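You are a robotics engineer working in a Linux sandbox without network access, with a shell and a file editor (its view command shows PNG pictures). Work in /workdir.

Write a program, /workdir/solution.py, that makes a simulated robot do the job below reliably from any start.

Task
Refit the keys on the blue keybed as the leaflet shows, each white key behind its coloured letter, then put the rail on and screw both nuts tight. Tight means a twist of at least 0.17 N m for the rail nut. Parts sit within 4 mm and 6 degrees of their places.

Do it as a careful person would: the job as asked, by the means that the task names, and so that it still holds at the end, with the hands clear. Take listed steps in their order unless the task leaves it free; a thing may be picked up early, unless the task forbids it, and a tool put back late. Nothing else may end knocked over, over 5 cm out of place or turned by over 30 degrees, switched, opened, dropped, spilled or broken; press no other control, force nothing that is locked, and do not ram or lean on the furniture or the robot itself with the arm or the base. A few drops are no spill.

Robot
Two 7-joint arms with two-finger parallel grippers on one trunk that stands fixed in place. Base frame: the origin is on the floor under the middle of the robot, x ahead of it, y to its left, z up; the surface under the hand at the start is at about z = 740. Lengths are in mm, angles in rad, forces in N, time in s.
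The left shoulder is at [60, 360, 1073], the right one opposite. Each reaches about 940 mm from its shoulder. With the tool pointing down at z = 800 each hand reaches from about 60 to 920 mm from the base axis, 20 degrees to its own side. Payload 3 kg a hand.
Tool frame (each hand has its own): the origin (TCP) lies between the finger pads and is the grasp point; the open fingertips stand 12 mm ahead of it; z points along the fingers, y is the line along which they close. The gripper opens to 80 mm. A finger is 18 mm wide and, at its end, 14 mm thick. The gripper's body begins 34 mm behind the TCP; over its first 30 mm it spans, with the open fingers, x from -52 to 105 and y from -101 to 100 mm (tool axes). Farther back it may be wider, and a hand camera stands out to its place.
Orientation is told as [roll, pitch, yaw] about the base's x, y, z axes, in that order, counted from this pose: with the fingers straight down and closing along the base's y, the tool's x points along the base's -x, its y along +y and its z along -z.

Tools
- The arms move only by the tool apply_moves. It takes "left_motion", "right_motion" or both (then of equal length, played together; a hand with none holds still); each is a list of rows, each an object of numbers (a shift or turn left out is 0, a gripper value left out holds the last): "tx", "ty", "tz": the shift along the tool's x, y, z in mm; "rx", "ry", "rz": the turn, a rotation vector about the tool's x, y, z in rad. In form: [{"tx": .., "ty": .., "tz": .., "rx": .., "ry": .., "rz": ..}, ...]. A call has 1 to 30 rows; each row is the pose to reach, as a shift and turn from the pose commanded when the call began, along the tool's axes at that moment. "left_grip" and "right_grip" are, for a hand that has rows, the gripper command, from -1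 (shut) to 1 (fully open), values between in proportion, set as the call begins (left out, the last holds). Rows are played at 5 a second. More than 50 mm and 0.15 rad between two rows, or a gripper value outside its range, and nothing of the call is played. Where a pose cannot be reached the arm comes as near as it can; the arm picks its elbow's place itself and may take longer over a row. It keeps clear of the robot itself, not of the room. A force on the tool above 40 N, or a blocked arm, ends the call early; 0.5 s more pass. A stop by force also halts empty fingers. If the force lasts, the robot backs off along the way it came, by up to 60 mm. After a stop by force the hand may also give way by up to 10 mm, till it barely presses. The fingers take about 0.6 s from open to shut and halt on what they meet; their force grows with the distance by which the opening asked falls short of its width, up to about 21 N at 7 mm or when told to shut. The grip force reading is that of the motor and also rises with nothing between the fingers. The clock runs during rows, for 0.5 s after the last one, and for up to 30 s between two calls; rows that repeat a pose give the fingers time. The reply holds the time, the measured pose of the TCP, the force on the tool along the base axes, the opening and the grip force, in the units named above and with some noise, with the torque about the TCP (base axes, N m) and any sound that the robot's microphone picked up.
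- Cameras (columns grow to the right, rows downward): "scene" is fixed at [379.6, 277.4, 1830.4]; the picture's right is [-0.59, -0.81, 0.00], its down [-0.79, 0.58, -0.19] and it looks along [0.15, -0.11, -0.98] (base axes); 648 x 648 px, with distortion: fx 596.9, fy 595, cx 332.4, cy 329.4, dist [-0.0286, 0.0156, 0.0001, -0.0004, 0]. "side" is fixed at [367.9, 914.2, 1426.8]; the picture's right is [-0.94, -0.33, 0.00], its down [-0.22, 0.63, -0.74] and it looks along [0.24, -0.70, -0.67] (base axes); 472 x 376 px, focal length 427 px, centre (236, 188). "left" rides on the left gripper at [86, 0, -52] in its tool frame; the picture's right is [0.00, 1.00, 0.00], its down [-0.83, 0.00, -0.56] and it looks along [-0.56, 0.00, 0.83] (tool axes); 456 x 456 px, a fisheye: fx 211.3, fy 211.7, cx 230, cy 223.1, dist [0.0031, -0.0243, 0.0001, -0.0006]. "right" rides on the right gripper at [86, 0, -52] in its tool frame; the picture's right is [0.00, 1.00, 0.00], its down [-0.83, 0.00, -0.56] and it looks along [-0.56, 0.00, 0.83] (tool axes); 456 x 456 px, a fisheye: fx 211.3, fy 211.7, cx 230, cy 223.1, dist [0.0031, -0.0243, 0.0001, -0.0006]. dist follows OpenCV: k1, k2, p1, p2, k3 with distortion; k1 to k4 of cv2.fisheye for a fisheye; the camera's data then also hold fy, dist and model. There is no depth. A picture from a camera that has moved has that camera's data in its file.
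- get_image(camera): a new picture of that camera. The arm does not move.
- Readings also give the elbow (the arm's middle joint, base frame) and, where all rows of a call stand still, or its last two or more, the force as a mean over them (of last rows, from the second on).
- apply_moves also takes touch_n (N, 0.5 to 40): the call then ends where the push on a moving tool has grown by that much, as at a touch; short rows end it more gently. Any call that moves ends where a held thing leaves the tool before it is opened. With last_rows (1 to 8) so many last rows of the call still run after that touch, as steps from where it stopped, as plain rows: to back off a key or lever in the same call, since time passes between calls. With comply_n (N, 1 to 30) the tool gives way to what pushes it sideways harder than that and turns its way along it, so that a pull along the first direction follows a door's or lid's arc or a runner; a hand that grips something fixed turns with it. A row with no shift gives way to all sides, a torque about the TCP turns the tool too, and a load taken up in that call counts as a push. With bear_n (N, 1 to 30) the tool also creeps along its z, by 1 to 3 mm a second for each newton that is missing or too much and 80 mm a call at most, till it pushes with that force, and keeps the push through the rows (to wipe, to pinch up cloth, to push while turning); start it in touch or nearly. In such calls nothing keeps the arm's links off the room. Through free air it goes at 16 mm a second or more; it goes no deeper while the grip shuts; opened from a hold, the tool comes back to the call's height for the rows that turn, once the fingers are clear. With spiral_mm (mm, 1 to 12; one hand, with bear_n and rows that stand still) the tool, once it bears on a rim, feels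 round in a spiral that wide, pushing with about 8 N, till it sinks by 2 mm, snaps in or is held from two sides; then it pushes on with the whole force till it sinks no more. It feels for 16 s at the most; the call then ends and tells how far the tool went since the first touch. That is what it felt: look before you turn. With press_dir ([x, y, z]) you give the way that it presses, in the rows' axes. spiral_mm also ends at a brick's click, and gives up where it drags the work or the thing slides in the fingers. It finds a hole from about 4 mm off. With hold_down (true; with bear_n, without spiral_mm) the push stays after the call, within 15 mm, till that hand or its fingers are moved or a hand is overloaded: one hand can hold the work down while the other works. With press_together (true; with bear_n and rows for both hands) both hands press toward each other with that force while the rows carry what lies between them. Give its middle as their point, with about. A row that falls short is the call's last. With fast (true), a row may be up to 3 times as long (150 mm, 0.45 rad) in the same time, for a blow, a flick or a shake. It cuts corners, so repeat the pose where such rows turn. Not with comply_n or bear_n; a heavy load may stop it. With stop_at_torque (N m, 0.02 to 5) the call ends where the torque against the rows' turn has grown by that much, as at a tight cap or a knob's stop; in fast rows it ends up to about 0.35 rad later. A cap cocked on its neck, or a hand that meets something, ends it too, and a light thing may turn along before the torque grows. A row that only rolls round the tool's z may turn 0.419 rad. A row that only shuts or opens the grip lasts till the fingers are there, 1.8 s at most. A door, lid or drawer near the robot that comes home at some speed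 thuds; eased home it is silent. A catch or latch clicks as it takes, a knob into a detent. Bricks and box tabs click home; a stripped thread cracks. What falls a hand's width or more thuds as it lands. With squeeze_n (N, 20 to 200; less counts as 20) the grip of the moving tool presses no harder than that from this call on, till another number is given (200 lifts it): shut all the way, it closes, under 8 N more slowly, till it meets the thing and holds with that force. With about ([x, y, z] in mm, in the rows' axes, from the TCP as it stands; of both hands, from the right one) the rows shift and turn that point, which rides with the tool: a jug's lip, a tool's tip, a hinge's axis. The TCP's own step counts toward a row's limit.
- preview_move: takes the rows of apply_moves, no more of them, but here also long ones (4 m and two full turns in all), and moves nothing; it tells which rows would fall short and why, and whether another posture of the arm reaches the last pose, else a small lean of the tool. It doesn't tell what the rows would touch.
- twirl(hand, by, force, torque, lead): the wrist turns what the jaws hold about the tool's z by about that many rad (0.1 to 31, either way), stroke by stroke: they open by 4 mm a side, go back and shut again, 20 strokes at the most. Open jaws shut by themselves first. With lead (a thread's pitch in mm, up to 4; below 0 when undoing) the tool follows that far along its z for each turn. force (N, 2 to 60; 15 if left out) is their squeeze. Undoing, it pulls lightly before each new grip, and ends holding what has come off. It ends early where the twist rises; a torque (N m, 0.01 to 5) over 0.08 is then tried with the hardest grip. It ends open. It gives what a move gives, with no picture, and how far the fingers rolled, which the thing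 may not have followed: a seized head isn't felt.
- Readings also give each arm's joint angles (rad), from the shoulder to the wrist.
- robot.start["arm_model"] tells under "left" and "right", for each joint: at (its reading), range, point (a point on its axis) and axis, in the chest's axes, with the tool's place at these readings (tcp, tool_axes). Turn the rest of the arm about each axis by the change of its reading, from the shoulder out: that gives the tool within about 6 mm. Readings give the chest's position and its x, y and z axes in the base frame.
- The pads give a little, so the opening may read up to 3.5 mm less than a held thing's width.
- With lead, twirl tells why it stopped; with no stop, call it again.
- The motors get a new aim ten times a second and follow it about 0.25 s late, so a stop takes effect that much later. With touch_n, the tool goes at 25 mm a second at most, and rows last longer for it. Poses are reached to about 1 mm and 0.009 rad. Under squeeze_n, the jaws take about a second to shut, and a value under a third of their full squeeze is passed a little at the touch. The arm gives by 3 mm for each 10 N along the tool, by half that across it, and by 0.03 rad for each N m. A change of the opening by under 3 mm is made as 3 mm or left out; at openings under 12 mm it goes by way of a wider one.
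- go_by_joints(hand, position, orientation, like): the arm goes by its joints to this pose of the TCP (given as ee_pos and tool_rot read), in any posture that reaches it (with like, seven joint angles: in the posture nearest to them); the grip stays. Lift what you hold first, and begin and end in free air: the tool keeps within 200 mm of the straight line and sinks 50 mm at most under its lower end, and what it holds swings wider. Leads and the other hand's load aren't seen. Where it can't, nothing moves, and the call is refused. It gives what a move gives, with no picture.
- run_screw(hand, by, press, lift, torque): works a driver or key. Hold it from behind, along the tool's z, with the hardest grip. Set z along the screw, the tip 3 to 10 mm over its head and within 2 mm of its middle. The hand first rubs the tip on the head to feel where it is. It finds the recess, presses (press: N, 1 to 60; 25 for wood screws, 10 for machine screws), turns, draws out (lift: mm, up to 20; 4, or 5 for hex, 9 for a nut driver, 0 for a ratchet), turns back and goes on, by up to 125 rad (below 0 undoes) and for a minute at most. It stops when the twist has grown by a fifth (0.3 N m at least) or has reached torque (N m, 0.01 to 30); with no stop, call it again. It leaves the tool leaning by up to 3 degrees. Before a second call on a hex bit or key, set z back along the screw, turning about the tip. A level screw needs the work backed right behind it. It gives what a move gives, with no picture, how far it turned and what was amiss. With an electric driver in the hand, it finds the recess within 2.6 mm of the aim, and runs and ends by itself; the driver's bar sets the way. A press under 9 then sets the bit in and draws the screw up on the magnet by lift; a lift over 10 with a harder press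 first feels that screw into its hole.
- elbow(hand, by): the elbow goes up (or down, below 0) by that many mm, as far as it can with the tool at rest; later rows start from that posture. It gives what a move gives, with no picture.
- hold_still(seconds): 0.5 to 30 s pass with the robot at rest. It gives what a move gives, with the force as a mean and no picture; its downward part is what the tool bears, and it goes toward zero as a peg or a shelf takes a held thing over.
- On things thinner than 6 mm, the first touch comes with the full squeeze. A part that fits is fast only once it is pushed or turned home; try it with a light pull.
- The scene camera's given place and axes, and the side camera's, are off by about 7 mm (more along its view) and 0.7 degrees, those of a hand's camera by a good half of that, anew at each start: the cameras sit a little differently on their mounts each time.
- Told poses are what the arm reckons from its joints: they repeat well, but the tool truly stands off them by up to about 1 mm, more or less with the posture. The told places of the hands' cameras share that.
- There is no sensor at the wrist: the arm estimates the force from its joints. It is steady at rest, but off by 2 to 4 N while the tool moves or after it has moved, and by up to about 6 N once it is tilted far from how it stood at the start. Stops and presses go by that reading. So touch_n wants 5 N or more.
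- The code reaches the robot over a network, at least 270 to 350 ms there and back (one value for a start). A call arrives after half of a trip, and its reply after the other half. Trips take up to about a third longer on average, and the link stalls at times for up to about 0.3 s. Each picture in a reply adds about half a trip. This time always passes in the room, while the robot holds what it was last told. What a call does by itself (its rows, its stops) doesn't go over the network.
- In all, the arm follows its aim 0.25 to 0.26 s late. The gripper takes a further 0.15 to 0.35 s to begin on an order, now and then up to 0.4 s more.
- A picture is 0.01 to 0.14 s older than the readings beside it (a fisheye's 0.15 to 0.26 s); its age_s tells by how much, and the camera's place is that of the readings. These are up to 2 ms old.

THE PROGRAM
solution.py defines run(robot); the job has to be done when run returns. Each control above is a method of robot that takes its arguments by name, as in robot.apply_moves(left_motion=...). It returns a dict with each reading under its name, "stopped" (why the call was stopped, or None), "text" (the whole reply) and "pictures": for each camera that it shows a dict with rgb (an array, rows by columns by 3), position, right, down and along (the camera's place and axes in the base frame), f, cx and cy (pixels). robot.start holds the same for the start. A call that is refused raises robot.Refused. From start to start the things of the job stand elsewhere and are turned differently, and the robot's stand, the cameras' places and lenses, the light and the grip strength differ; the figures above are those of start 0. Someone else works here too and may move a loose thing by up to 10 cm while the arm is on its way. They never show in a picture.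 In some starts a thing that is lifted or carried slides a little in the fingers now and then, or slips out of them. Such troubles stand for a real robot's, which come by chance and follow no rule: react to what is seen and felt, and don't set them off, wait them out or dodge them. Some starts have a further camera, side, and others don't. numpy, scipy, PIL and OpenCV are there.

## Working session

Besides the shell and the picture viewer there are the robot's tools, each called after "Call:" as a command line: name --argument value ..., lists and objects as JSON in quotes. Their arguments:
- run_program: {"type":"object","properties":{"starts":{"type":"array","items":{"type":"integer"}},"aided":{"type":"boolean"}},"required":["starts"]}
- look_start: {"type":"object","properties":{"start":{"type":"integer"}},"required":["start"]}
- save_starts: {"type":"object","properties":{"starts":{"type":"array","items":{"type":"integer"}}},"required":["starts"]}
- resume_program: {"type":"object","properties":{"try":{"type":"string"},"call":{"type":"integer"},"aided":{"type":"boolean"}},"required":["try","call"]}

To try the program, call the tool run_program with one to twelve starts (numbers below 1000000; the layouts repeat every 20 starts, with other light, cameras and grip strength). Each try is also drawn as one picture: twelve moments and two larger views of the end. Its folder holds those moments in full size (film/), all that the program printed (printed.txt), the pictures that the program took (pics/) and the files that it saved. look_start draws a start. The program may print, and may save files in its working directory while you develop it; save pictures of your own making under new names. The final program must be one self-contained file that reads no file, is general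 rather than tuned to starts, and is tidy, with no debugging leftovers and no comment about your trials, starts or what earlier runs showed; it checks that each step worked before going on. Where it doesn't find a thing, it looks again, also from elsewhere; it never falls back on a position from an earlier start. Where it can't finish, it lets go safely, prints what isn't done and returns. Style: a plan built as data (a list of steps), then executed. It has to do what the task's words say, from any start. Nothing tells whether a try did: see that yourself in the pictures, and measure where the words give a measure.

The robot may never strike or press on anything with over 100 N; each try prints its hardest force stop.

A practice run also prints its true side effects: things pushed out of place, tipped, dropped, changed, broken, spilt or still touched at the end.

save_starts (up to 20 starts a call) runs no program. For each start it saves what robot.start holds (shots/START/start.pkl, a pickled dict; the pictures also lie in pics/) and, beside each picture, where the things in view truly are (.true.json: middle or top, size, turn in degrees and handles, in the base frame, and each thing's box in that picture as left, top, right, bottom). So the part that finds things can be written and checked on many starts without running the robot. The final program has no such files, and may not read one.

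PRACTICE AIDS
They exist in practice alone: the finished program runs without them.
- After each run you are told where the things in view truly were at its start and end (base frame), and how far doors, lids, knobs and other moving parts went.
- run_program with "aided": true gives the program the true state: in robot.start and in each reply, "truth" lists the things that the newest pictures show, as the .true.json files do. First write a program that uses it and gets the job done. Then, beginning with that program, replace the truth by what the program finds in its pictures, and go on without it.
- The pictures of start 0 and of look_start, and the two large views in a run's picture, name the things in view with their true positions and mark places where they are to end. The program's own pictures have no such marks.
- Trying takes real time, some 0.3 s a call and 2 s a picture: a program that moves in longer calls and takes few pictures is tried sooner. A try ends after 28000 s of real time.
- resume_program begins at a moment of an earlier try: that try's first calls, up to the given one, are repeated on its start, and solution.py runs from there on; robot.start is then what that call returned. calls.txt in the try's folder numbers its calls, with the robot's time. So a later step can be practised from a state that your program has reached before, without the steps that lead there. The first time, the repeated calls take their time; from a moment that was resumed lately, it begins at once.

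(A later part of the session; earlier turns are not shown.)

```bash
cd /workdir; cat src/a_head.py src/b_shapes.py
```

```text
"""Refit an octave of keys on the keybed, put the rail on and screw both nuts tight.

Every part is a small model of convex bodies. It is found in the pictures by its colours, and its
pose is then fitted to the edges that the hand cameras see. Lengths are in mm, angles in rad.
"""
import functools
import itertools
from collections import namedtuple

import cv2
import numpy as np
from scipy import ndimage
from scipy.spatial import ConvexHull
from scipy.spatial.transform import Rotation


# ---------------------------------------------------------------- poses

def pose(x=0.0, y=0.0, z=0.0, rx=0.0, ry=0.0, rz=0.0):
    """A 4 x 4 pose from a shift and a rotation vector."""
    matrix = np.eye(4)
    matrix[:3, :3] = cv2.Rodrigues(np.array([rx, ry, rz], float))[0]
    matrix[:3, 3] = x, y, z
    return matrix


def offset(start, end):
    """Shift and rotation vector that lead from one pose to another, along the axes of the first."""
    step = np.linalg.inv(start) @ end
    return np.r_[step[:3, 3], Rotation.from_matrix(step[:3, :3]).as_rotvec()]


def carry(matrix, points):
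    return np.asarray(points, float) @ matrix[:3, :3].T + matrix[:3, 3]


def heading(matrix):
    """The turn of a pose about the vertical, read from its y axis."""
    return np.arctan2(-matrix[0, 1], matrix[1, 1])


def unit(vectors):
    return vectors / (np.linalg.norm(vectors, axis=-1, keepdims=True) + 1e-12)


def grid(*axes):
    return np.array(list(itertools.product(*axes)), float)


# ---------------------------------------------------------------- the parts' shapes

# A paint is a band of tints (log red / green, log green / blue) from its palest to its fullest look,
# with the band's half width and the least and most brightness.
PAINTS = {
    'white': ((0.00, 0.03), (0.06, 0.17), 0.09, 115, 999), 'black': ((0.01, 0.07), (0.07, 0.23), 0.11, 0, 125),
    'bed': ((-0.12, -0.07), (-0.28, -0.28), 0.11, 15, 190), 'felt': ((0.50, 0.00), (1.20, 0.15), 0.22, 10, 160),
    'rail': ((0.23, 0.22), (0.36, 0.40), 0.14, 12, 135), 'brass': ((0.15, 0.78), (0.32, 1.90), 0.21, 12, 999),
    'mat': ((-0.13, 0.27), (-0.32, 0.45), 0.12, 25, 180), 'wood': ((0.20, 0.40), (0.32, 0.62), 0.11, 70, 999),
    'red': ((0.44, 0.14), (1.40, 0.30), 0.15, 30, 190), 'orange': ((0.19, 0.31), (0.85, 1.00), 0.11, 50, 999),
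    'yellow': ((0.05, 0.42), (0.25, 1.50), 0.11, 60, 999), 'green': ((-0.13, 0.27), (-0.80, 0.85), 0.12, 30, 999),
    'teal': ((-0.20, 0.10), (-1.10, 0.08), 0.12, 35, 999), 'blue': ((-0.09, -0.09), (-0.60, -0.65), 0.12, 30, 999),
    'purple': ((0.14, -0.12), (0.45, -0.70), 0.12, 30, 999), 'pink': ((0.17, 0.00), (0.58, -0.06), 0.11, 95, 999),
    'hole': ((0.00, 0.00), (0.10, 0.30), 3.00, 0, 150),
}
SLACK = {'white': 1.9, 'rail': 1.9, 'brass': 1.9}  # for paints that shade or glare change most
USUAL_COLOURS = {'mat': (85, 100, 74), 'wood': (188, 148, 92)}  # pictures are balanced to show these


class Body:
    """A convex body of one paint. Cameras find it by the rim of its top face or by its outline."""

    def __init__(self, corners, paint=None, seen_by=None):
        self.corners, self.paint, self.seen_by = np.array(corners, float), paint, seen_by
        hull = ConvexHull(self.corners)
        self.planes = np.unique(hull.equations.round(5), axis=0)
        self.flat = np.ptp(self.corners[:, 2]) < 0.5
        self.slight = hull.volume < 250  # too small to hide anything
        rows, skin = [], [self.corners]
        for face, (triangle, neighbours) in enumerate(zip(hull.simplices, hull.neighbors)):
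            for opposite, other in enumerate(neighbours):
                normals = hull.equations[[face, other], :3]
                start, end = self.corners[np.delete(triangle, opposite)]
                length = np.linalg.norm(end - start)
                if other > face and normals[0] @ normals[1] < 0.9999 and length > 1:
                    count = round(np.sqrt(length) / 1.25)
                    rows += [[start + (end - start) * (i + 0.5) / count, (end - start) / count, *normals]
                             for i in range(count)]
                    skin.append(np.linspace(start, end, int(length / 9) + 2)[1:-1])
        self.edges = np.array(rows)  # the middle of a piece of edge, the piece, and the normals of its two faces
        self.skin = np.vstack(skin)

    def hides(self, eye, points):
        """Which lines of sight from the eye to the points pass through the body."""
        near = self.planes[:, :3] @ eye + self.planes[:, 3] + 0.3
        far = points @ self.planes[:, :3].T + self.planes[:, 3] + 0.3
        cut = near / (near - far + 1e-9)
        enter = np.where(near > 0, np.where(far < 0, cut, 2), 0).max(axis=1)
        leave = np.where((near <= 0) & (far > 0), cut, 1).min(axis=1)
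        return enter < leave


def outside(planes, points):
    """How far points lie outside a convex body; below zero within it."""
    return (points @ planes[:, :3].T + planes[:, 3]).max(axis=-1)


def block(x, y, z, paint=None, seen_by=None):
    return Body(grid(x, y, z), paint, seen_by)


def disc(x, y, radius, z, paint=None, seen_by=None, sides=16):
    turns = np.arange(sides) * 2 * np.pi / sides
    return Body([(x + radius * np.cos(t), y + radius * np.sin(t), h) for t in turns for h in z], paint, seen_by)


def around(middle, size):
    return middle - size / 2, middle + size / 2


class Shape:
    """Bodies in a frame whose origin lies in the middle of the part's underside."""

    def __init__(self, kind, bodies):
        self.kind, self.bodies = kind, bodies
        self.sweep = {'nut': 0.01, 'rail': np.pi}.get(kind, 2 * np.pi)  # a further turn shows nothing new
        self.solid = [body for body in bodies if not body.flat]
        self.plain = self.solid if kind in ('black', 'nut') else []  # where these overlap in a picture, no edge shows
        self.corners = np.vstack([body.corners for body in bodies])
        self.skin = np.vstack([body.skin for body in self.solid])
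        edges, owners = [], []
        for body in bodies:
            if body.seen_by:
                beyond = body.edges[:, 0] + 0.1 * (body.edges[:, 2] + body.edges[:, 3])
                joined = np.zeros(len(beyond), bool)
                for other in self.solid:
                    if other is not body and other.paint == body.paint:
                        joined |= outside(other.planes, beyond) < 0.15
                edges += list(body.edges[~joined])
                owners += [body] * int((~joined).sum())
        self.edges = np.array(edges)
        self.paints = np.array([body.paint for body in owners])
        self.by_top = np.array([body.seen_by == 'top' for body in owners])
        self.on_flat = np.array([body.flat for body in owners])


PIN_X = [-86.95 + 14.1 * i for i in range(5)] + [-16.79 + 13.43 * i for i in range(7)] + [82.25]
WHITE_NOTES = {'C': (0, 'red'), 'D': (2, 'orange'), 'E': (4, 'yellow'), 'F': (5, 'green'),
               'G': (7, 'teal'), 'A': (9, 'blue'), 'B': (11, 'purple'), 'high C': (12, 'pink')}
DOTS = [paint for _, paint in WHITE_NOTES.values()]
BLACK_NOTES = {'C sharp': 1, 'D sharp': 3, 'F sharp': 6, 'G sharp': 8, 'A sharp': 10}
LETTER_X = {note: (i - 3.5) * 23.5 for i, note in enumerate(WHITE_NOTES)}
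STUD_X, STUD_Y, STUD_TOP, RAIL_TOP, POST_TOP, KEY_REST = 108.0, 82.0, 83.0, 71.0, 59.0, 27.0
THREAD_LENGTH, THREAD_PITCH = 6.0, 1.0


def bed_shape():
    bodies = [block((-119.5, 119.5), (-107.5, 107.5), (6, 18.7), 'bed', 'top'),
              block((-97, 97), (-80.1, -68.2), (19.6, 19.8), 'felt', 'top'),
              block((-97, 97), (87, 96.6), (18.7, 27), 'felt')]
    bodies += [disc(LETTER_X[note], -96.2, 8.2, (18.7, 18.8), paint, 'top', 12)
               for note, (_, paint) in WHITE_NOTES.items()]
    for i, x in enumerate(PIN_X):
        y = 9.8 if i in BLACK_NOTES.values() else -18.2
        bodies += [block(around(x, 11), around(y, 9), (18.7, KEY_REST), 'felt', 'outline'),
                   block(around(x, 2.5), around(y, 2.5), (KEY_REST, 41)),
                   block(around(x, 2.5), around(STUD_Y, 2.5), (18.7, 46))]
    for x in (-STUD_X, STUD_X):
        bodies += [block(around(x, 20), around(STUD_Y, 40), (18.7, POST_TOP), 'bed', 'top'),
                   disc(x, STUD_Y, 3, (POST_TOP, STUD_TOP), sides=6)]
    return Shape('bed', bodies)


def white_shape(note):
    pin, paint = WHITE_NOTES[note]
    tail = PIN_X[pin] - LETTER_X[note]
    width = 22.5 if pin == 12 else 13.1 if pin < 5 else 12.4
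    return Shape('white', [block(around(tail, width), (-40, 90), (0, 20), 'white', 'top'),
                           block(around(0, 22.5), (-90, -40), (0, 20), 'white', 'top'),
                           disc(0, -73, 8.1, (20, 20.1), paint, 'top'),
                           block(around(tail, 4), around(75, 7), (20, 20.1), 'hole', 'top')])


def black_shape():
    front = np.vstack([grid((-6, 6), (-64, 23), (0, 20)), grid((-4.7, 4.7), (-57, 22.9), (30.6,))])
    return Shape('black', [Body(front, 'black', 'outline'), block((-6, 6), (23, 64), (0, 20), 'black', 'outline'),
                           block(around(0, 4), around(49, 7), (20, 20.1), 'hole', 'top')])


def rail_shape():
    return Shape('rail', [block((-16, 16), (-120, 120), (0, 12), 'rail', 'outline')]
                 + [disc(0, y, 3.8, (12, 12.1), 'hole', 'top', 12) for y in (-STUD_X, STUD_X)])


def nut_shape():
    return Shape('nut', [disc(0, 0, 12.3, (5.5, 14), 'brass', 'outline', 24),
                         disc(0, 0, 7, (0, 5.5), 'brass', 'outline'), disc(0, 0, 3, (14, 14.1), 'hole', 'top', 10)])


def leaflet_shape():
    """An A3 board that leans back on its stand, away from the middle of its foot along x."""
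    board = carry(pose(ry=-np.pi / 3), grid((0, 297), (-210, 210), (-1, 0)))
    return Shape('leaflet', [Body(board, 'white', 'outline'), Body(np.vstack([board, board * (1, 1, 0)]))])


@functools.lru_cache
def finger_shape(opening):
    """Both fingers in the tool's frame."""
    bodies = []
    for side in (-1, 1):
        inner = opening / 2
        bodies += [block((-9, 9), side * (inner + np.array([0, 14])), (-10, 12)),
                   Body(np.vstack([grid((-10, 10), side * (inner + np.array([0, 15])), (-10,)),
                                   grid((-11, 11), side * (inner + np.array([4, 30])), (-26, -36))]))]
    return Shape('fingers', bodies)


@functools.lru_cache
def hand_shape(opening):
    """Fingers, gripper body, camera and wrist in the tool's frame."""
    return Shape('hand', finger_shape(opening).bodies + [block((-52, 52), (-101, 101), (-100, -34)),
                                                         block((52, 105), (-35, 35), (-100, -34)),
                                                         block((-55, 55), (-55, 55), (-260, -100))])


class Thing:
    """A shape at a pose in the base frame. Parts that sit on the bed ride with it."""

    def __init__(self, shape, place):
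        self.shape, self.place, self.riders = shape, place, []
        self.match = self.evidence = 0.0

    def members(self):
        """Its own shape and those of its riders, each with its pose in the base frame."""
        return [(self.shape, self.place)] + [(shape, self.place @ seat) for shape, seat in self.riders]

    def skin(self):
        return np.vstack([carry(place, shape.skin) for shape, place in self.members()])


def twins(shape, place):
    """The poses in which a part looks and fits the same."""
    count = {'nut': 12, 'rail': 2}.get(shape.kind, 1)
    return [place @ pose(rz=2 * np.pi * i / count) for i in range(count)]


class Solids:
    """The bodies of some things in the base frame, to test for room."""

    def __init__(self, things):
        self.bodies = [(body.planes @ np.linalg.inv(place), carry(place, body.skin))
                       for thing in things for shape, place in thing.members() for body in shape.solid]
        self.low = np.array([skin.min(axis=0) for _, skin in self.bodies])
        self.high = np.array([skin.max(axis=0) for _, skin in self.bodies])

    def near(self, low, high, within):
        apart = np.maximum(self.low - high, low - self.high).max(axis=1)
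        return [self.bodies[i] for i in np.flatnonzero(apart < within)]

    def distance(self, points, within=25.0):
        rooms = [outside(planes, points) for planes, _ in self.near(points.min(axis=0), points.max(axis=0), within)]
        return np.min(rooms + [np.full(len(points), within)], axis=0)

    def gap(self, thing, within=20.0):
        """The least room between a thing and these bodies, below zero where they overlap."""
        other = Solids([thing])
        for (planes, skin), low, high in zip(other.bodies, other.low, other.high):
            for own_planes, own_skin in self.near(low, high, max(within, 0)):
                within = min(within, outside(own_planes, skin).min(), outside(planes, own_skin).min())
        return within

    def lift(self, points, margin):
        """By how much the points have to rise, to be over all of these bodies by a margin."""
        needs = [-np.inf]
        for (planes, _), low, high in zip(self.bodies, self.low - margin, self.high + margin):
            over = points[((points[:, :2] > low[:2]) & (points[:, :2] < high[:2])).all(axis=1)]
            upward = planes[:, 2] > -1e-6
            slope = np.where(upward, np.maximum(planes[:, 2], 1e-6), planes[:, 2])
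            ways = (margin - over @ planes[:, :3].T - planes[:, 3]) / slope
            top, bottom = ways[:, upward].min(axis=1), ways[:, ~upward].max(axis=1)
            needs.append(top[top > bottom].max(initial=-np.inf))
        return max(needs)


BED, BLACK, RAIL, NUT, LEAFLET = bed_shape(), black_shape(), rail_shape(), nut_shape(), leaflet_shape()
SWEPT = Shape('swept', [disc(0, 0, 114, (-100, -34), sides=24)])  # the room that a twirling hand takes

# Each part's shape and its seat in the bed's frame: x runs up the scale, y to the back.
# A nut's seat is where it rests before it is screwed down.
Part = namedtuple('Part', 'shape seat')
PARTS = {
    **{note: Part(white_shape(note), pose(LETTER_X[note], 6.8, KEY_REST)) for note in WHITE_NOTES},
    **{note: Part(BLACK, pose(PIN_X[pin], 32.8, KEY_REST)) for note, pin in BLACK_NOTES.items()},
    'rail': Part(RAIL, pose(0, STUD_Y, POST_TOP, rz=np.pi / 2)),
    'left nut': Part(NUT, pose(-STUD_X, STUD_Y, RAIL_TOP + THREAD_LENGTH)),
    'right nut': Part(NUT, pose(STUD_X, STUD_Y, RAIL_TOP + THREAD_LENGTH)),
}
```

```bash
cd /workdir; cat src/c_vision.py
```

```text
# ---------------------------------------------------------------- seeing

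SIGHT = 340.0  # beyond this a hand camera shows too little of an edge
Marks = namedtuple('Marks', 'points pixels normals scale weights paints by_top')


def sample(image, pixels):
    pixels = pixels.astype(np.float32)
    return cv2.remap(image, pixels[..., 0], pixels[..., 1], cv2.INTER_LINEAR)


def likeness(rgb, paint, slack=1.0):
    """How well colours agree with a paint, from 0 to 1. Slack allows for deep shade and glare."""
    pale, full, width, dark, bright = PAINTS[paint]
    width, dark, bright = width * slack, dark / slack, bright * np.sqrt(slack)
    band = np.subtract(full, pale)
    tint = -np.diff(np.log(rgb + 6), axis=-1) - pale
    off = ((tint - np.clip(tint @ band / (band @ band), 0, 1)[..., None] * band) ** 2).sum(axis=-1) / width ** 2
    level = rgb.mean(axis=-1) + 1
    agree = 1 / ((1 + off ** 3) * (1 + (dark / level) ** 6) * (1 + (level / bright) ** 6))
    return np.maximum(agree, 1 / (1 + (level / 45) ** 4)) if paint == 'black' else agree


class Camera:
    """What is known of a camera's colours and of the way that it sits on its mount."""

    def __init__(self):
        self.gain, self.error = np.ones(3, np.float32), np.zeros(6)
        self.doubt = np.r_[[3.0] * 3, [0.007] * 3]

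    def balance(self, views):
        """Take the brightness and the colour cast out of its pictures, going by the mats and the table."""
        views = [view for view in views if view.camera is self]
        for _ in range(2):
            colours = np.vstack([view.rgb[30:-130:3, 60:-60:3].reshape(-1, 3) for view in views])
            patches = {paint: colours[likeness(colours, paint) > 0.3] for paint in USUAL_COLOURS}
            gains = [USUAL_COLOURS[paint] / np.median(patch, axis=0) for paint, patch in patches.items() if len(patch)]
            gain = np.float32(np.mean(gains or [1], axis=0))
            self.gain *= gain
            for view in views:
                view.rgb, view.maps = view.rgb * gain, {}


class View:
    def __init__(self, picture, camera, tool=None, opening=0.0):
        self.camera, self.tool, self.jitter, self.maps = camera, tool, np.zeros(6), {}
        self.rgb = picture['rgb'] * camera.gain
        self.told = np.eye(4)
        left, _, right = np.linalg.svd(np.array([picture['right'], picture['down'], picture['along']], float).T)
        self.told[:3, :3], self.told[:3, 3] = left @ right, picture['position']
        self.focal = np.array([picture['f'], picture.get('fy', picture['f'])])
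        self.centre = np.array([picture['cx'], picture['cy']])
        self.dist = np.array(picture.get('dist', np.zeros(5)), float)
        self.fisheye = picture.get('model') == 'fisheye'
        self.fingers = [] if tool is None else [(finger_shape(round(opening)), tool)]

    @property
    def place(self):
        return self.told @ pose(*(self.camera.error + self.jitter))

    def lens(self, rays):
        radius = np.hypot(rays[..., 0], rays[..., 1]) + 1e-9
        k = self.dist
        if self.fisheye:
            bent = np.minimum(np.arctan2(radius, rays[..., 2]), 1.4)
            bent = bent * np.polyval([k[3], k[2], k[1], k[0], 1], bent ** 2)
        else:
            bent = np.minimum(radius / np.maximum(rays[..., 2], 1), 1.5)
            bent = bent * np.polyval([k[4], k[1], k[0], 1], bent ** 2)
        return self.centre + self.focal * rays[..., :2] * (bent / radius)[..., None]

    def project(self, points):
        return self.lens(carry(np.linalg.inv(self.place), points))

    def slopes(self, points):
        """How far each point moves in the picture for each mm along the base axes (n x 2 x 3)."""
        return (self.project(points[:, None] + 0.05 * np.eye(3)) - self.project(points)[:, None]).swapaxes(1, 2) / 0.05

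    def shows(self, points, things=()):
        """Which points lie in the picture and are hidden neither by the hand nor by the things."""
        pixels, eye = self.project(points), self.place[:3, 3]
        size = np.array(self.rgb.shape[1::-1])
        shown = ((pixels > 4) & (pixels < size - 5)).all(axis=1)
        if self.tool is not None:
            rays = (points - eye) @ self.tool[:3, :3]
            shown &= np.linalg.norm(pixels - size / 2, axis=1) < size[0] / 2 - 7
            shown &= np.arctan2(-rays[:, 0], rays[:, 2]) < 1.34
        for shape, place in self.fingers + [member for thing in things for member in thing.members()]:
            inward = np.linalg.inv(place)
            for body in shape.solid:
                if not body.slight:
                    shown[shown] = ~body.hides(carry(inward, eye), carry(inward, points[shown]))
        return shown

    def paint_map(self, paint):
        if paint not in self.maps:
            self.maps[paint] = likeness(cv2.GaussianBlur(self.rgb, (0, 0), 0.8), paint).astype(np.float32)
        return self.maps[paint]

    def covered(self, paint, things):
        """The pixels at which these things show a paint."""
        mask = np.zeros(self.rgb.shape[:2], np.uint8)
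        for shape, place in (member for thing in things for member in thing.members()):
            for body in (body for body in shape.bodies if body.paint == paint):
                pixels, along = np.int32(self.project(carry(place, body.skin)).round()), body.skin[:, 1]
                for y in np.arange(along.min(), along.max(), 10):
                    cv2.fillConvexPoly(mask, cv2.convexHull(pixels[np.abs(along - y - 5) < 15]), 1)
        return cv2.dilate(mask, np.ones((3, 3)))

    def marks(self, thing, others):
        """The points on a thing's edges that this picture should show, with their outward normals."""
        parts, eye = [], self.place[:3, 3]
        for shape, place in thing.members():
            edges = shape.edges @ place[:3, :3].T
            edges[:, 0] += place[:3, 3]
            facing = np.einsum('nfk,nk->nf', edges[:, 2:], unit(eye - edges[:, 0]))
            upward = np.where(shape.on_flat[:, None], shape.edges[:, 2:, 2], edges[:, 2:, 2]) > 0.72
            inner = np.where(shape.by_top[:, None], upward, facing > 0)
            use = (inner.sum(axis=1) == 1) & ((facing * inner).sum(axis=1) > 0.12 * shape.by_top)
            outward = np.einsum('nfk,nf->nk', edges[:, 2:], np.where(shape.by_top[:, None], ~inner, True) * 1.0)
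            behind = edges[:, 0] + unit(outward) + 60 * unit(edges[:, 0] - eye)
            for body in shape.plain:
                use &= shape.by_top | ~body.hides(*(carry(np.linalg.inv(place), end) for end in (eye, behind)))
            parts.append((edges[use, 0], edges[use, 1], outward[use], shape.paints[use], shape.by_top[use]))
        points, along, outward, paints, by_top = map(np.concatenate, zip(*parts))
        shown = np.linalg.norm(points - eye, axis=1) < (SIGHT if self.fisheye else np.inf)
        shown[shown] = self.shows(points[shown], [thing] + [other for other in others if other is not thing])
        points, slopes = points[shown], self.slopes(points[shown])
        along, outward = (np.einsum('nij,nj->ni', slopes, way[shown]) for way in (along, outward))
        normals = unit(along[:, ::-1] * [1, -1])
        normals *= np.sign((normals * outward).sum(axis=1))[:, None]
        scale = np.maximum(1, 0.6 * self.focal[0] / np.linalg.norm(points - eye, axis=1))
        weights = np.minimum(1, np.linalg.norm(along, axis=1) / 5)
        return Marks(points, self.project(points), normals, scale, weights, paints[shown], by_top[shown])

    def find_edges(self, marks, reach):
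        """For each mark the pixel of the nearest fitting edge along its normal, and how sure that is."""
        steps = np.arange(-reach - 3, reach + 3.1, 0.5)
        across = marks.normals * marks.scale[:, None]
        line = marks.pixels[:, None] + across[:, None] * steps[:, None]
        colours = np.mean([sample(self.rgb, line + k * across[:, None, ::-1] * [1, -1]) for k in (-1, 0, 1)], axis=0)
        slope = np.linalg.norm(ndimage.gaussian_filter1d(colours, 1.2, axis=1, order=1), axis=2)
        colours = ndimage.uniform_filter1d(colours, 3, axis=1)
        agree, allow = np.zeros((2,) + colours.shape[:2])
        for paint in set(marks.paints):
            own = marks.paints == paint
            agree[own], allow[own] = (likeness(colours[own], paint, slack) for slack in (1, SLACK.get(paint, 1)))
        inside, outside, middle = np.s_[:, 1:-9], np.s_[:, 9:-1], np.s_[:, 5:-5]
        level = np.log(colours.mean(axis=2) + 10)
        lighter_inside = np.where(np.isin(marks.paints, ('black', 'hole')), -1, marks.by_top)[:, None]
        shading = np.clip(4 * lighter_inside * (level[:, 2:-8] - level[:, 8:-2]), 0, 1)
        contrast = np.clip(4 * np.abs(np.log((colours[:, 2:-8] + 10) / (colours[:, 8:-2] + 10))).max(axis=2), 0, 1)
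        worth = np.max([agree[inside] - agree[outside], agree[inside] * shading,
                        0.5 * (allow[inside] - agree[outside]) * contrast], axis=0)
        before, peak, after = slope[:, 4:-6], slope[middle], slope[:, 6:-4]
        worth *= (peak >= before) & (peak > after)
        worth *= peak / (peak + 1.0)
        rows = np.arange(len(worth))
        best = rows, (worth / (1 + (steps[5:-5] / reach) ** 2)).argmax(axis=1)
        bend = np.minimum(before[best] - 2 * peak[best] + after[best], -1e-6)
        found = steps[5:-5][best[1]] + np.clip(0.25 * (before[best] - after[best]) / bend, -0.25, 0.25)
        return marks.pixels + across * found[:, None], np.clip((worth[best] - 0.1) / 0.3, 0, 1)


def levers(slopes, points, place):
    """How the pixels follow a shift and turn along the axes of a pose, from their slopes in the base frame."""
    arms = (points - place[:3, 3]).reshape(slopes.shape[:1] + (1,) * (slopes.ndim - 2) + (3,))
    return np.concatenate([slopes @ place[:3, :3], np.cross(arms, slopes) @ place[:3, :3]], axis=-1)


def snap(thing, views, others, doubt):
    """Coarse fit: try many poses within the doubt, and keep the one that has the paint inside the edges."""
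    random = np.random.default_rng(0)
    for shrink, gap in ((1.0, 3.5), (0.5, 2.5), (0.25, 2.0)):
        tries = random.normal(size=(700, 6)) * doubt * shrink * random.uniform(0.3, 1, (700, 1))
        tries[0] = 0
        score = np.zeros(len(tries))
        for view in views:
            marks = view.marks(thing, others)
            moves = levers(view.slopes(marks.points), marks.points, thing.place)
            for paint in set(marks.paints):
                pick = np.flatnonzero(marks.paints == paint)
                pick = pick[::1 + len(pick) // 80]
                pixels = marks.pixels[pick] + (moves[pick] @ tries.T).transpose(2, 0, 1)
                across = marks.normals[pick] * marks.scale[pick, None] * gap
                image = view.paint_map(paint)
                score += (sample(image, pixels - across) - sample(image, pixels + across)).sum(axis=1)
        thing.place = thing.place @ pose(*tries[score.argmax()])


def fit(things, views, others, doubts, jitter=False, calibrate=False, reaches=(4, 2.5, 1.5)):
    """Fine fit: move the things, within their doubts, till their edges lie on those in the pictures.

    With jitter each picture may be a little off its told place; with calibrate the cameras' mounts
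    are fitted too. Each thing's match becomes the share of its edges that were found in place,
    and its evidence the amount by which these outweigh the others.
    """
    cameras = list({view.camera: None for view in views})
    unknowns = things + views + cameras
    columns = {unknown: slice(6 * i, 6 * i + 6) for i, unknown in enumerate(unknowns)}
    sigma = np.concatenate(list(doubts) + [np.r_[[0.3] * 3, [0.001] * 3] * jitter] * len(views)
                           + [camera.doubt * calibrate for camera in cameras])
    starts = [thing.place for thing in things] + [view.jitter for view in views] + [c.error for c in cameras]
    change = np.zeros(len(sigma))
    for reach in reaches:
        seen = [(thing, view, view.marks(thing, things + others)) for thing in things for view in views]
        seen = [(thing, view, marks, carry(np.linalg.inv(thing.place), marks.points), *view.find_edges(marks, reach))
                for thing, view, marks in seen if len(marks.points)]
        for _ in range(3):
            normal, gradient = np.eye(len(sigma)), change.copy()
            hits = {thing: np.zeros(2) for thing in things}
            for thing, view, marks, own, found, sure in seen:
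                points = carry(thing.place, own)
                across = marks.normals / marks.scale[:, None]
                miss = ((view.project(points) - found) * across).sum(axis=1)
                slopes = np.einsum('ni,nij->nj', across, view.slopes(points))
                by_camera = -levers(slopes, points, view.place)
                where = np.r_[columns[thing], columns[view], columns[view.camera]]
                rows = np.hstack([levers(slopes, points, thing.place), by_camera, by_camera]) * sigma[where]
                weight = marks.weights * sure / (1 + (miss / (0.5 * reach)) ** 2) ** 2 / 0.5 ** 2
                normal[np.ix_(where, where)] += rows.T @ (rows * weight[:, None])
                gradient[where] += rows.T @ (weight * miss)
                hits[thing] += marks.weights @ (sure * (np.abs(miss) < 1.0)), marks.weights.sum()
            change -= np.linalg.solve(normal, gradient)
            for unknown, start in zip(unknowns, starts):
                step = (change * sigma)[columns[unknown]]
                if unknown in things:
                    unknown.place = start @ pose(*step)
                elif unknown in views:
                    unknown.jitter = start + step
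                else:
                    unknown.error = start + step
    for thing in things:
        found, sought = hits[thing]
        thing.match, thing.evidence = found / (sought + 1), found - sought / 2


class TopView:
    """The pictures laid onto level planes, to look for parts by the paints that known things do not explain."""
    CELL = 2.5

    def __init__(self, views, low, high, known=()):
        self.views, self.known, self.looks, self.maps = views, known, {}, {}
        self.xs, self.ys = (np.arange(a, b, self.CELL) for a, b in zip(low, high))

    def paint_map(self, paint, height):
        height = 5 * round(height / 5)
        if height not in self.looks:
            points = np.stack(np.meshgrid(self.xs, self.ys, [height]), axis=-1)[:, :, 0]
            self.looks[height] = []
            for view in self.views:
                rays = view.place[:3, 3] - points
                weight = unit(rays)[..., 2] ** 6 / np.abs(rays[..., 2]) ** 2
                shown = unit(rays)[..., 2] > 0.45
                shown[shown] = view.shows(points[shown])
                self.looks[height].append((view, view.project(points), weight * shown))
        if (paint, height) not in self.maps:
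            looks = self.looks[height]
            total = sum(weight * sample(view.paint_map(paint) * (1 - view.covered(paint, self.known)), pixels)
                        for view, pixels, weight in looks)
            self.maps[paint, height] = np.float32(total / (sum(look[2] for look in looks) + 1e-12))
        return self.maps[paint, height]

    def paint_at(self, paint, points):
        cells = (points[None, :, :2] - (self.xs[0], self.ys[0])) / self.CELL
        return sample(self.paint_map(paint, points[0, 2]), cells)[0]

    def stencils(self, members, turn):
        """For each paint that shows from above: its height and a filter that answers to it."""
        tops = [(body, carry(pose(rz=turn) @ place, body.corners)) for shape, place in members for body in shape.bodies
                if body.paint not in (None, 'hole') and (not body.flat or place[2, 2] > 0.7)]
        tops.sort(key=lambda top: top[1][:, 2].max())
        half = int(max(np.abs(corners[:, :2]).max() for _, corners in tops) / self.CELL) + 6
        canvas = np.zeros((2 * (2 * half + 1),) * 2, np.uint8)
        heights = {}
        for body, corners in tops:
            heights.setdefault(body.paint, corners[:, 2].max())
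            outline = cv2.convexHull(np.int32((corners[:, :2] * 2 / self.CELL + 2 * half + 0.5) * 16))
            cv2.fillConvexPoly(canvas, outline, list(heights).index(body.paint) + 1, shift=4)
        for number, (paint, height) in enumerate(heights.items(), 1):
            inside = cv2.resize(np.float32(canvas == number), None, fx=0.5, fy=0.5, interpolation=cv2.INTER_AREA)
            ring = cv2.dilate(inside, np.ones((11, 11))) - cv2.dilate(inside, np.ones((3, 3)))
            if paint in DOTS:
                ring *= cv2.resize(np.float32(canvas > 0), None, fx=0.5, fy=0.5, interpolation=cv2.INTER_AREA)
            if inside.any():
                yield paint, height, inside / inside.sum() - ring / ring.sum()

    def search(self, thing, count):
        """The likeliest poses of a thing that is slid and turned on the level at which it lies."""
        rest = pose(*-thing.place[:2, 3]) @ thing.place
        members = [(shape, pose(*-thing.place[:2, 3]) @ place) for shape, place in thing.members()]
        turns = np.arange(0, thing.shape.sweep if abs(rest[2, 2]) > 0.99 else 2 * np.pi, np.pi / 36)
        scores = np.array([np.mean([np.sqrt(np.maximum(cv2.filter2D(self.paint_map(paint, height), -1, stencil), 0))
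                                    for paint, height, stencil in self.stencils(members, turn)], axis=0) ** 2
                           for turn in turns])
        best = scores.max(axis=0)
        peaks = np.argwhere((best == ndimage.maximum_filter(best, 13)) & (best > 0.1))
        peaks = sorted(map(tuple, peaks), key=lambda peak: -best[peak])[:count]
        self.last = [best[p] for p in peaks]  #D
        return [pose(self.xs[column], self.ys[row], rz=turns[scores[:, row, column].argmax()]) @ rest
                for row, column in peaks]
```

```bash
cd /workdir; cat src/d_bench.py
```

```text
# ---------------------------------------------------------------- what lies where

TABLE = 740.0
GOOD_MATCH = {'bed': 0.48, 'white': 0.64, 'black': 0.56, 'rail': 0.6, 'nut': 0.55, 'leaflet': 0.4}
LAYERS = {'white': 0, 'black': 0, 'rail': 1, 'nut': 2}
# Doubts: how far a thing may be off along and about its own axes.
UNSURE = np.array([5, 5, 4, 0.015, 0.015, 0.05])
NUDGED = np.array([2, 2, 0.7, 0.004, 0.01, 0.015])
TUMBLED = np.array([6, 6, 8, 0.1, 0.2, 0.07])
IN_HAND = np.array([0.5, 3, 2, 0.04, 0.01, 0.005])
SEATED = np.array([0.5, 1, 1.5, 0.015, 0.01, 0.005])
LEAFLET_UNSURE = np.array([45, 45, 0, 0, 0, 0.13])
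BED_UNSURE = np.array([6, 6, 0.3, 0.002, 0.002, 0.04])
BED_NUDGED = np.array([1.5, 1.5, 0.5, 0.001, 0.001, 0.01])


def well_seen(thing, lenience=0.0):
    return thing.match > GOOD_MATCH[thing.shape.kind] - lenience


def lying(shape, level, roll=0.0):
    """A thing that lies on a level, rolled about its long axis."""
    lowest = carry(pose(ry=roll), shape.corners)[:, 2].min()
    return Thing(shape, pose(z=level - lowest, ry=roll))


def miss(thing, place):
    """How far a thing's farthest corner is off a pose."""
    corners = thing.shape.corners * ((0, 0, 1) if thing.shape is NUT else 1)
    return min(np.abs(carry(np.linalg.inv(twin) @ thing.place, corners) - corners).max()
               for twin in twins(thing.shape, place))


class Bench:
    """The bed with the parts that are fitted, the leaflet, and the loose parts whose places are known."""

    def __init__(self):
        self.bed = Thing(BED, pose(z=TABLE))
        self.leaflet = Thing(LEAFLET, pose(2000, 0, TABLE))
        self.fitted = {}
        self.loose, self.spurned = [], []
        self.lenience = 0.0  # by how much a thing that is expected may look worse, when a step is tried again

    @property
    def things(self):
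        return [self.bed, self.leaflet] + self.loose

    @property
    def level(self):
        return self.bed.place[2, 3]

    def solids(self, but=None):
        return Solids([thing for thing in self.things if thing is not but])

    def seats(self, shape):
        """The poses that the next part of a shape may take on the bed."""
        name = next(name for name, part in PARTS.items() if part.shape is shape and name not in self.fitted)
        return twins(shape, self.bed.place @ PARTS[name].seat)

    def set_fitted(self, name, seat):
        """Note where on the bed a part sits; None takes it off."""
        self.fitted.pop(name, None)
        if seat is not None:
            self.fitted[name] = seat
        self.bed.riders = [(PARTS[name].shape, seat) for name, seat in self.fitted.items()]

    def missing(self):
        """The shapes of the parts that are neither fitted nor found."""
        shapes = [part.shape for name, part in PARTS.items() if name not in self.fitted]
        for thing in self.loose:
            shapes.remove(thing.shape)
        return shapes

    def track(self, thing, views, doubt):
        """Fit a thing near its known pose. The pose changes only if the pictures show it there."""
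        before, results = thing.place, []
        for coarse in (False, True):
            thing.place = before
            if coarse:
                snap(thing, views, self.things, doubt * 2)
            fit([thing], views, self.things, [doubt], jitter=len(views) > 1)
            results.append((thing.match - 0.1 * coarse, thing.match, thing.evidence, thing.place))
        _, thing.match, thing.evidence, place = max(results, key=lambda result: result[0])
        seen = well_seen(thing, self.lenience)
        thing.place = place if seen else before
        return seen

    def sits(self, name, views):
        """Whether the pictures show a part on its seat; None where they cannot tell."""
        shape, known = PARTS[name].shape, self.fitted.get(name)
        seat = self.bed.place @ (PARTS[name].seat if known is None else known)
        if shape is BLACK:  # from straight above, its empty slot looks just as dark
            eyes = [carry(np.linalg.inv(seat), view.place[:3, 3]) for view in views]
            views = [view for view, eye in zip(views, eyes) if abs(eye[0]) > 0.5 * (eye[2] - 30)]
        thing = Thing(shape, seat)
        self.set_fitted(name, None)
        fit([thing], views, self.things, [SEATED], reaches=(2.5, 1.5))
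        self.set_fitted(name, known)
        self.last = round(thing.match, 2), round(thing.evidence), round(miss(thing, seat), 1)  #D
        if thing.match > 0.53:
            return bool(miss(thing, seat) < 3)
        return False if thing.evidence < -2.5 else None

    def seems_off(self, name, views):
        """Whether the pictures show a fitted part's seat empty. What lies under the rail or a nut cannot leave."""
        covered = any(LAYERS[PARTS[other].shape.kind] > LAYERS[PARTS[name].shape.kind] for other in self.fitted)
        return not covered and self.sits(name, views) is False

    def review(self, views):
        """Bring up to date which parts are fitted."""
        for name, (shape, seat) in PARTS.items():
            if name in self.fitted:
                if self.seems_off(name, views):
                    print('  review: off', name, self.last)  #D
                    self.set_fitted(name, None)
            elif shape in self.missing() and self.sits(name, views):
                print('  review: on', name, self.last)  #D
                self.set_fitted(name, seat)

    def find_leaflet(self, views):
        """If the pictures do not show where it stands, keep clear of all the room behind the bed."""
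        x, y = self.bed.place[:2, 3]
        self.leaflet.place = pose(x + 190, y, self.level)
        if not self.track(self.leaflet, views, LEAFLET_UNSURE / 2):
            self.leaflet.place = pose(x + 145, y, self.level)
        print('leaflet', self.leaflet.place[:3, 3].round(), round(heading(self.leaflet.place), 2), round(self.leaflet.match, 2))  #D

    def find_bed(self, views, middle, radius, calibrate=False):
        top, before = TopView(views, middle - radius, middle + radius), self.bed.place
        self.bed.place = pose(z=self.level)
        for place in top.search(self.bed, 2):
            self.bed.place = place
            snap(self.bed, views, [], BED_UNSURE)
            fit([self.bed], views, [], [BED_UNSURE], True, calibrate, reaches=(8, 6, 4, 2.5, 1.5))
            print('bed', self.bed.place[:3, 3].round(1), round(self.bed.match, 2))  #D
            if well_seen(self.bed):
                return True
        self.bed.place = before
        return False

    def candidates(self, top, lies, doubt, spare):
        """The poses that the pictures and the laws of rest allow for the missing parts, lying in these ways."""
        missing, solids = self.missing(), self.solids()
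        for (height, roll), shape in itertools.product(lies, dict.fromkeys(missing)):
            things = (Thing(shape, place) for place in top.search(lying(shape, self.level + height, roll), 40))
            things = (thing for thing in things if self.on_table(thing, top, solids) and not self.buried(thing, 0.5)
                      and self.afloat(thing, solids) < 12)
            for place in [thing.place for thing in itertools.islice(things, missing.count(shape) + spare)]:
                for turn in (0, np.pi) if shape is BLACK else (0,):
                    thing = Thing(shape, pose(*place[:3, 3], rz=turn) @ pose(*-place[:3, 3]) @ place)
                    for size in (1, 0.6) if doubt is TUMBLED else (1,):
                        snap(thing, top.views, self.things, doubt * size)
                        fit([thing], top.views, self.things, [doubt * size], reaches=(5, 4, 2.5, 1.5))
                    self.tried.append((thing, height, roll))  #D
                    if well_seen(thing) and self.on_table(thing, top, solids) and self.afloat(thing, solids) < 4:
                        yield thing

    def find_loose(self, views, low, high, fallen=False):
        """Search the pictures for the missing parts: upright, and if they may have fallen, in any lie and on the bed."""
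        self.tried = []  #D
        top = TopView(views, low, high, self.things)
        found = list(self.candidates(top, [(6, 0)], UNSURE, 3))
        if fallen and sum(thing.match > 0.87 and thing.evidence > 40 for thing in found) < len(self.missing()):
            rolls = np.arange(4) * np.pi / 2
            found += self.candidates(top, grid((6,), rolls), TUMBLED, 2)
            middle = self.bed.place[:2, 3]
            if (middle > low - 100).all() and (middle < high + 100).all():
                top = TopView(views, middle - 240, middle + 240, self.things)
                found += self.candidates(top, grid((22, 38, 54), rolls), TUMBLED, 1)
        least = np.array([20, 7]) * (1 - 5 * self.lenience) * (1 if fallen else 0.3)
        for thing in found:
            thing.evidence *= 0.4 ** sum(np.linalg.norm(thing.place[:3, 3] - point) < 25 for point in self.spurned)
        for thing in sorted(found, key=lambda thing: -thing.evidence):
            took = thing.shape in self.missing() and thing.evidence > least[thing.shape is NUT] and not self.buried(thing, 0.1) and not self.at_seat(thing)  #D
            print('  found', took, thing.shape.kind, thing.place[:3, 3].round(), 'roll', round(np.arctan2(-thing.place[2, 0], thing.place[2, 2]), 2), 'pitch', round(thing.place[2, 1], 2), round(thing.evidence), round(thing.match, 2), round(thing.ground, 2))  #D
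            if thing.shape in self.missing() and thing.evidence > least[thing.shape is NUT]:
                if not self.buried(thing, 0.1) and not self.at_seat(thing):
                    self.loose.append(thing)

    def spurn(self, thing):
        """Forget a thing that may be a mere likeness, and trust the next find at its place less."""
        self.loose.remove(thing)
        self.spurned.append(thing.place[:3, 3])

    def at_seat(self, thing):
        return any(shape is thing.shape and miss(thing, self.bed.place @ seat) < 4 for shape, seat in PARTS.values())

    def on_bed(self, thing):
        points = carry(np.linalg.inv(self.bed.place), thing.skin())
        return (np.abs(points[:, :2]) < (112, 100)).all(axis=1).any()

    def on_table(self, thing, top, solids):
        """Whether a thing is in full view, with table, mat or known things round it."""
        skin = thing.skin()
        ring = np.vstack([skin[::4] + step for step in grid((-22, 22), (-22, 22), (0,))])
        ring[:, 2] = skin[:, 2].mean()
        ring = ring[Solids([thing]).distance(ring) > 10]
        ring[:, 2] = self.level + 10
        ground = (top.paint_at('mat', ring) + top.paint_at('wood', ring) > 0.3) | (solids.distance(ring) < 12)
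        thing.ground = ground.mean()  #D
        behind = carry(np.linalg.inv(self.leaflet.place), skin.mean(axis=0))
        return (ground.mean() > 0.6 and (behind[0] < 15 or abs(behind[1]) > 210)
                and any(view.shows(skin).mean() > 0.85 for view in top.views))

    def afloat(self, thing, solids):
        """How far a thing is from all that could bear it: a mat, the rail's blocks or a known thing."""
        return min(thing.skin()[:, 2].min() - self.level - (19 if thing.shape is RAIL else 11), solids.gap(thing))

    def buried(self, thing, share):
        """Whether more than a share of a thing lies within known things or under the table's top."""
        skin = thing.skin()
        core = (skin + np.median(skin, axis=0) * [0, 0, 1]) / [1, 1, 2]
        inside = self.solids().distance(core) < 0.5
        return np.mean(inside | (core[:, 2] < self.level)) > share

    def calibrate(self, views):
        """Fit all things and the cameras' mounts together."""
        doubts = [BED_UNSURE] + [UNSURE] * len(self.loose)
        fit([self.bed] + self.loose, views, [], doubts, jitter=True, calibrate=True)
```

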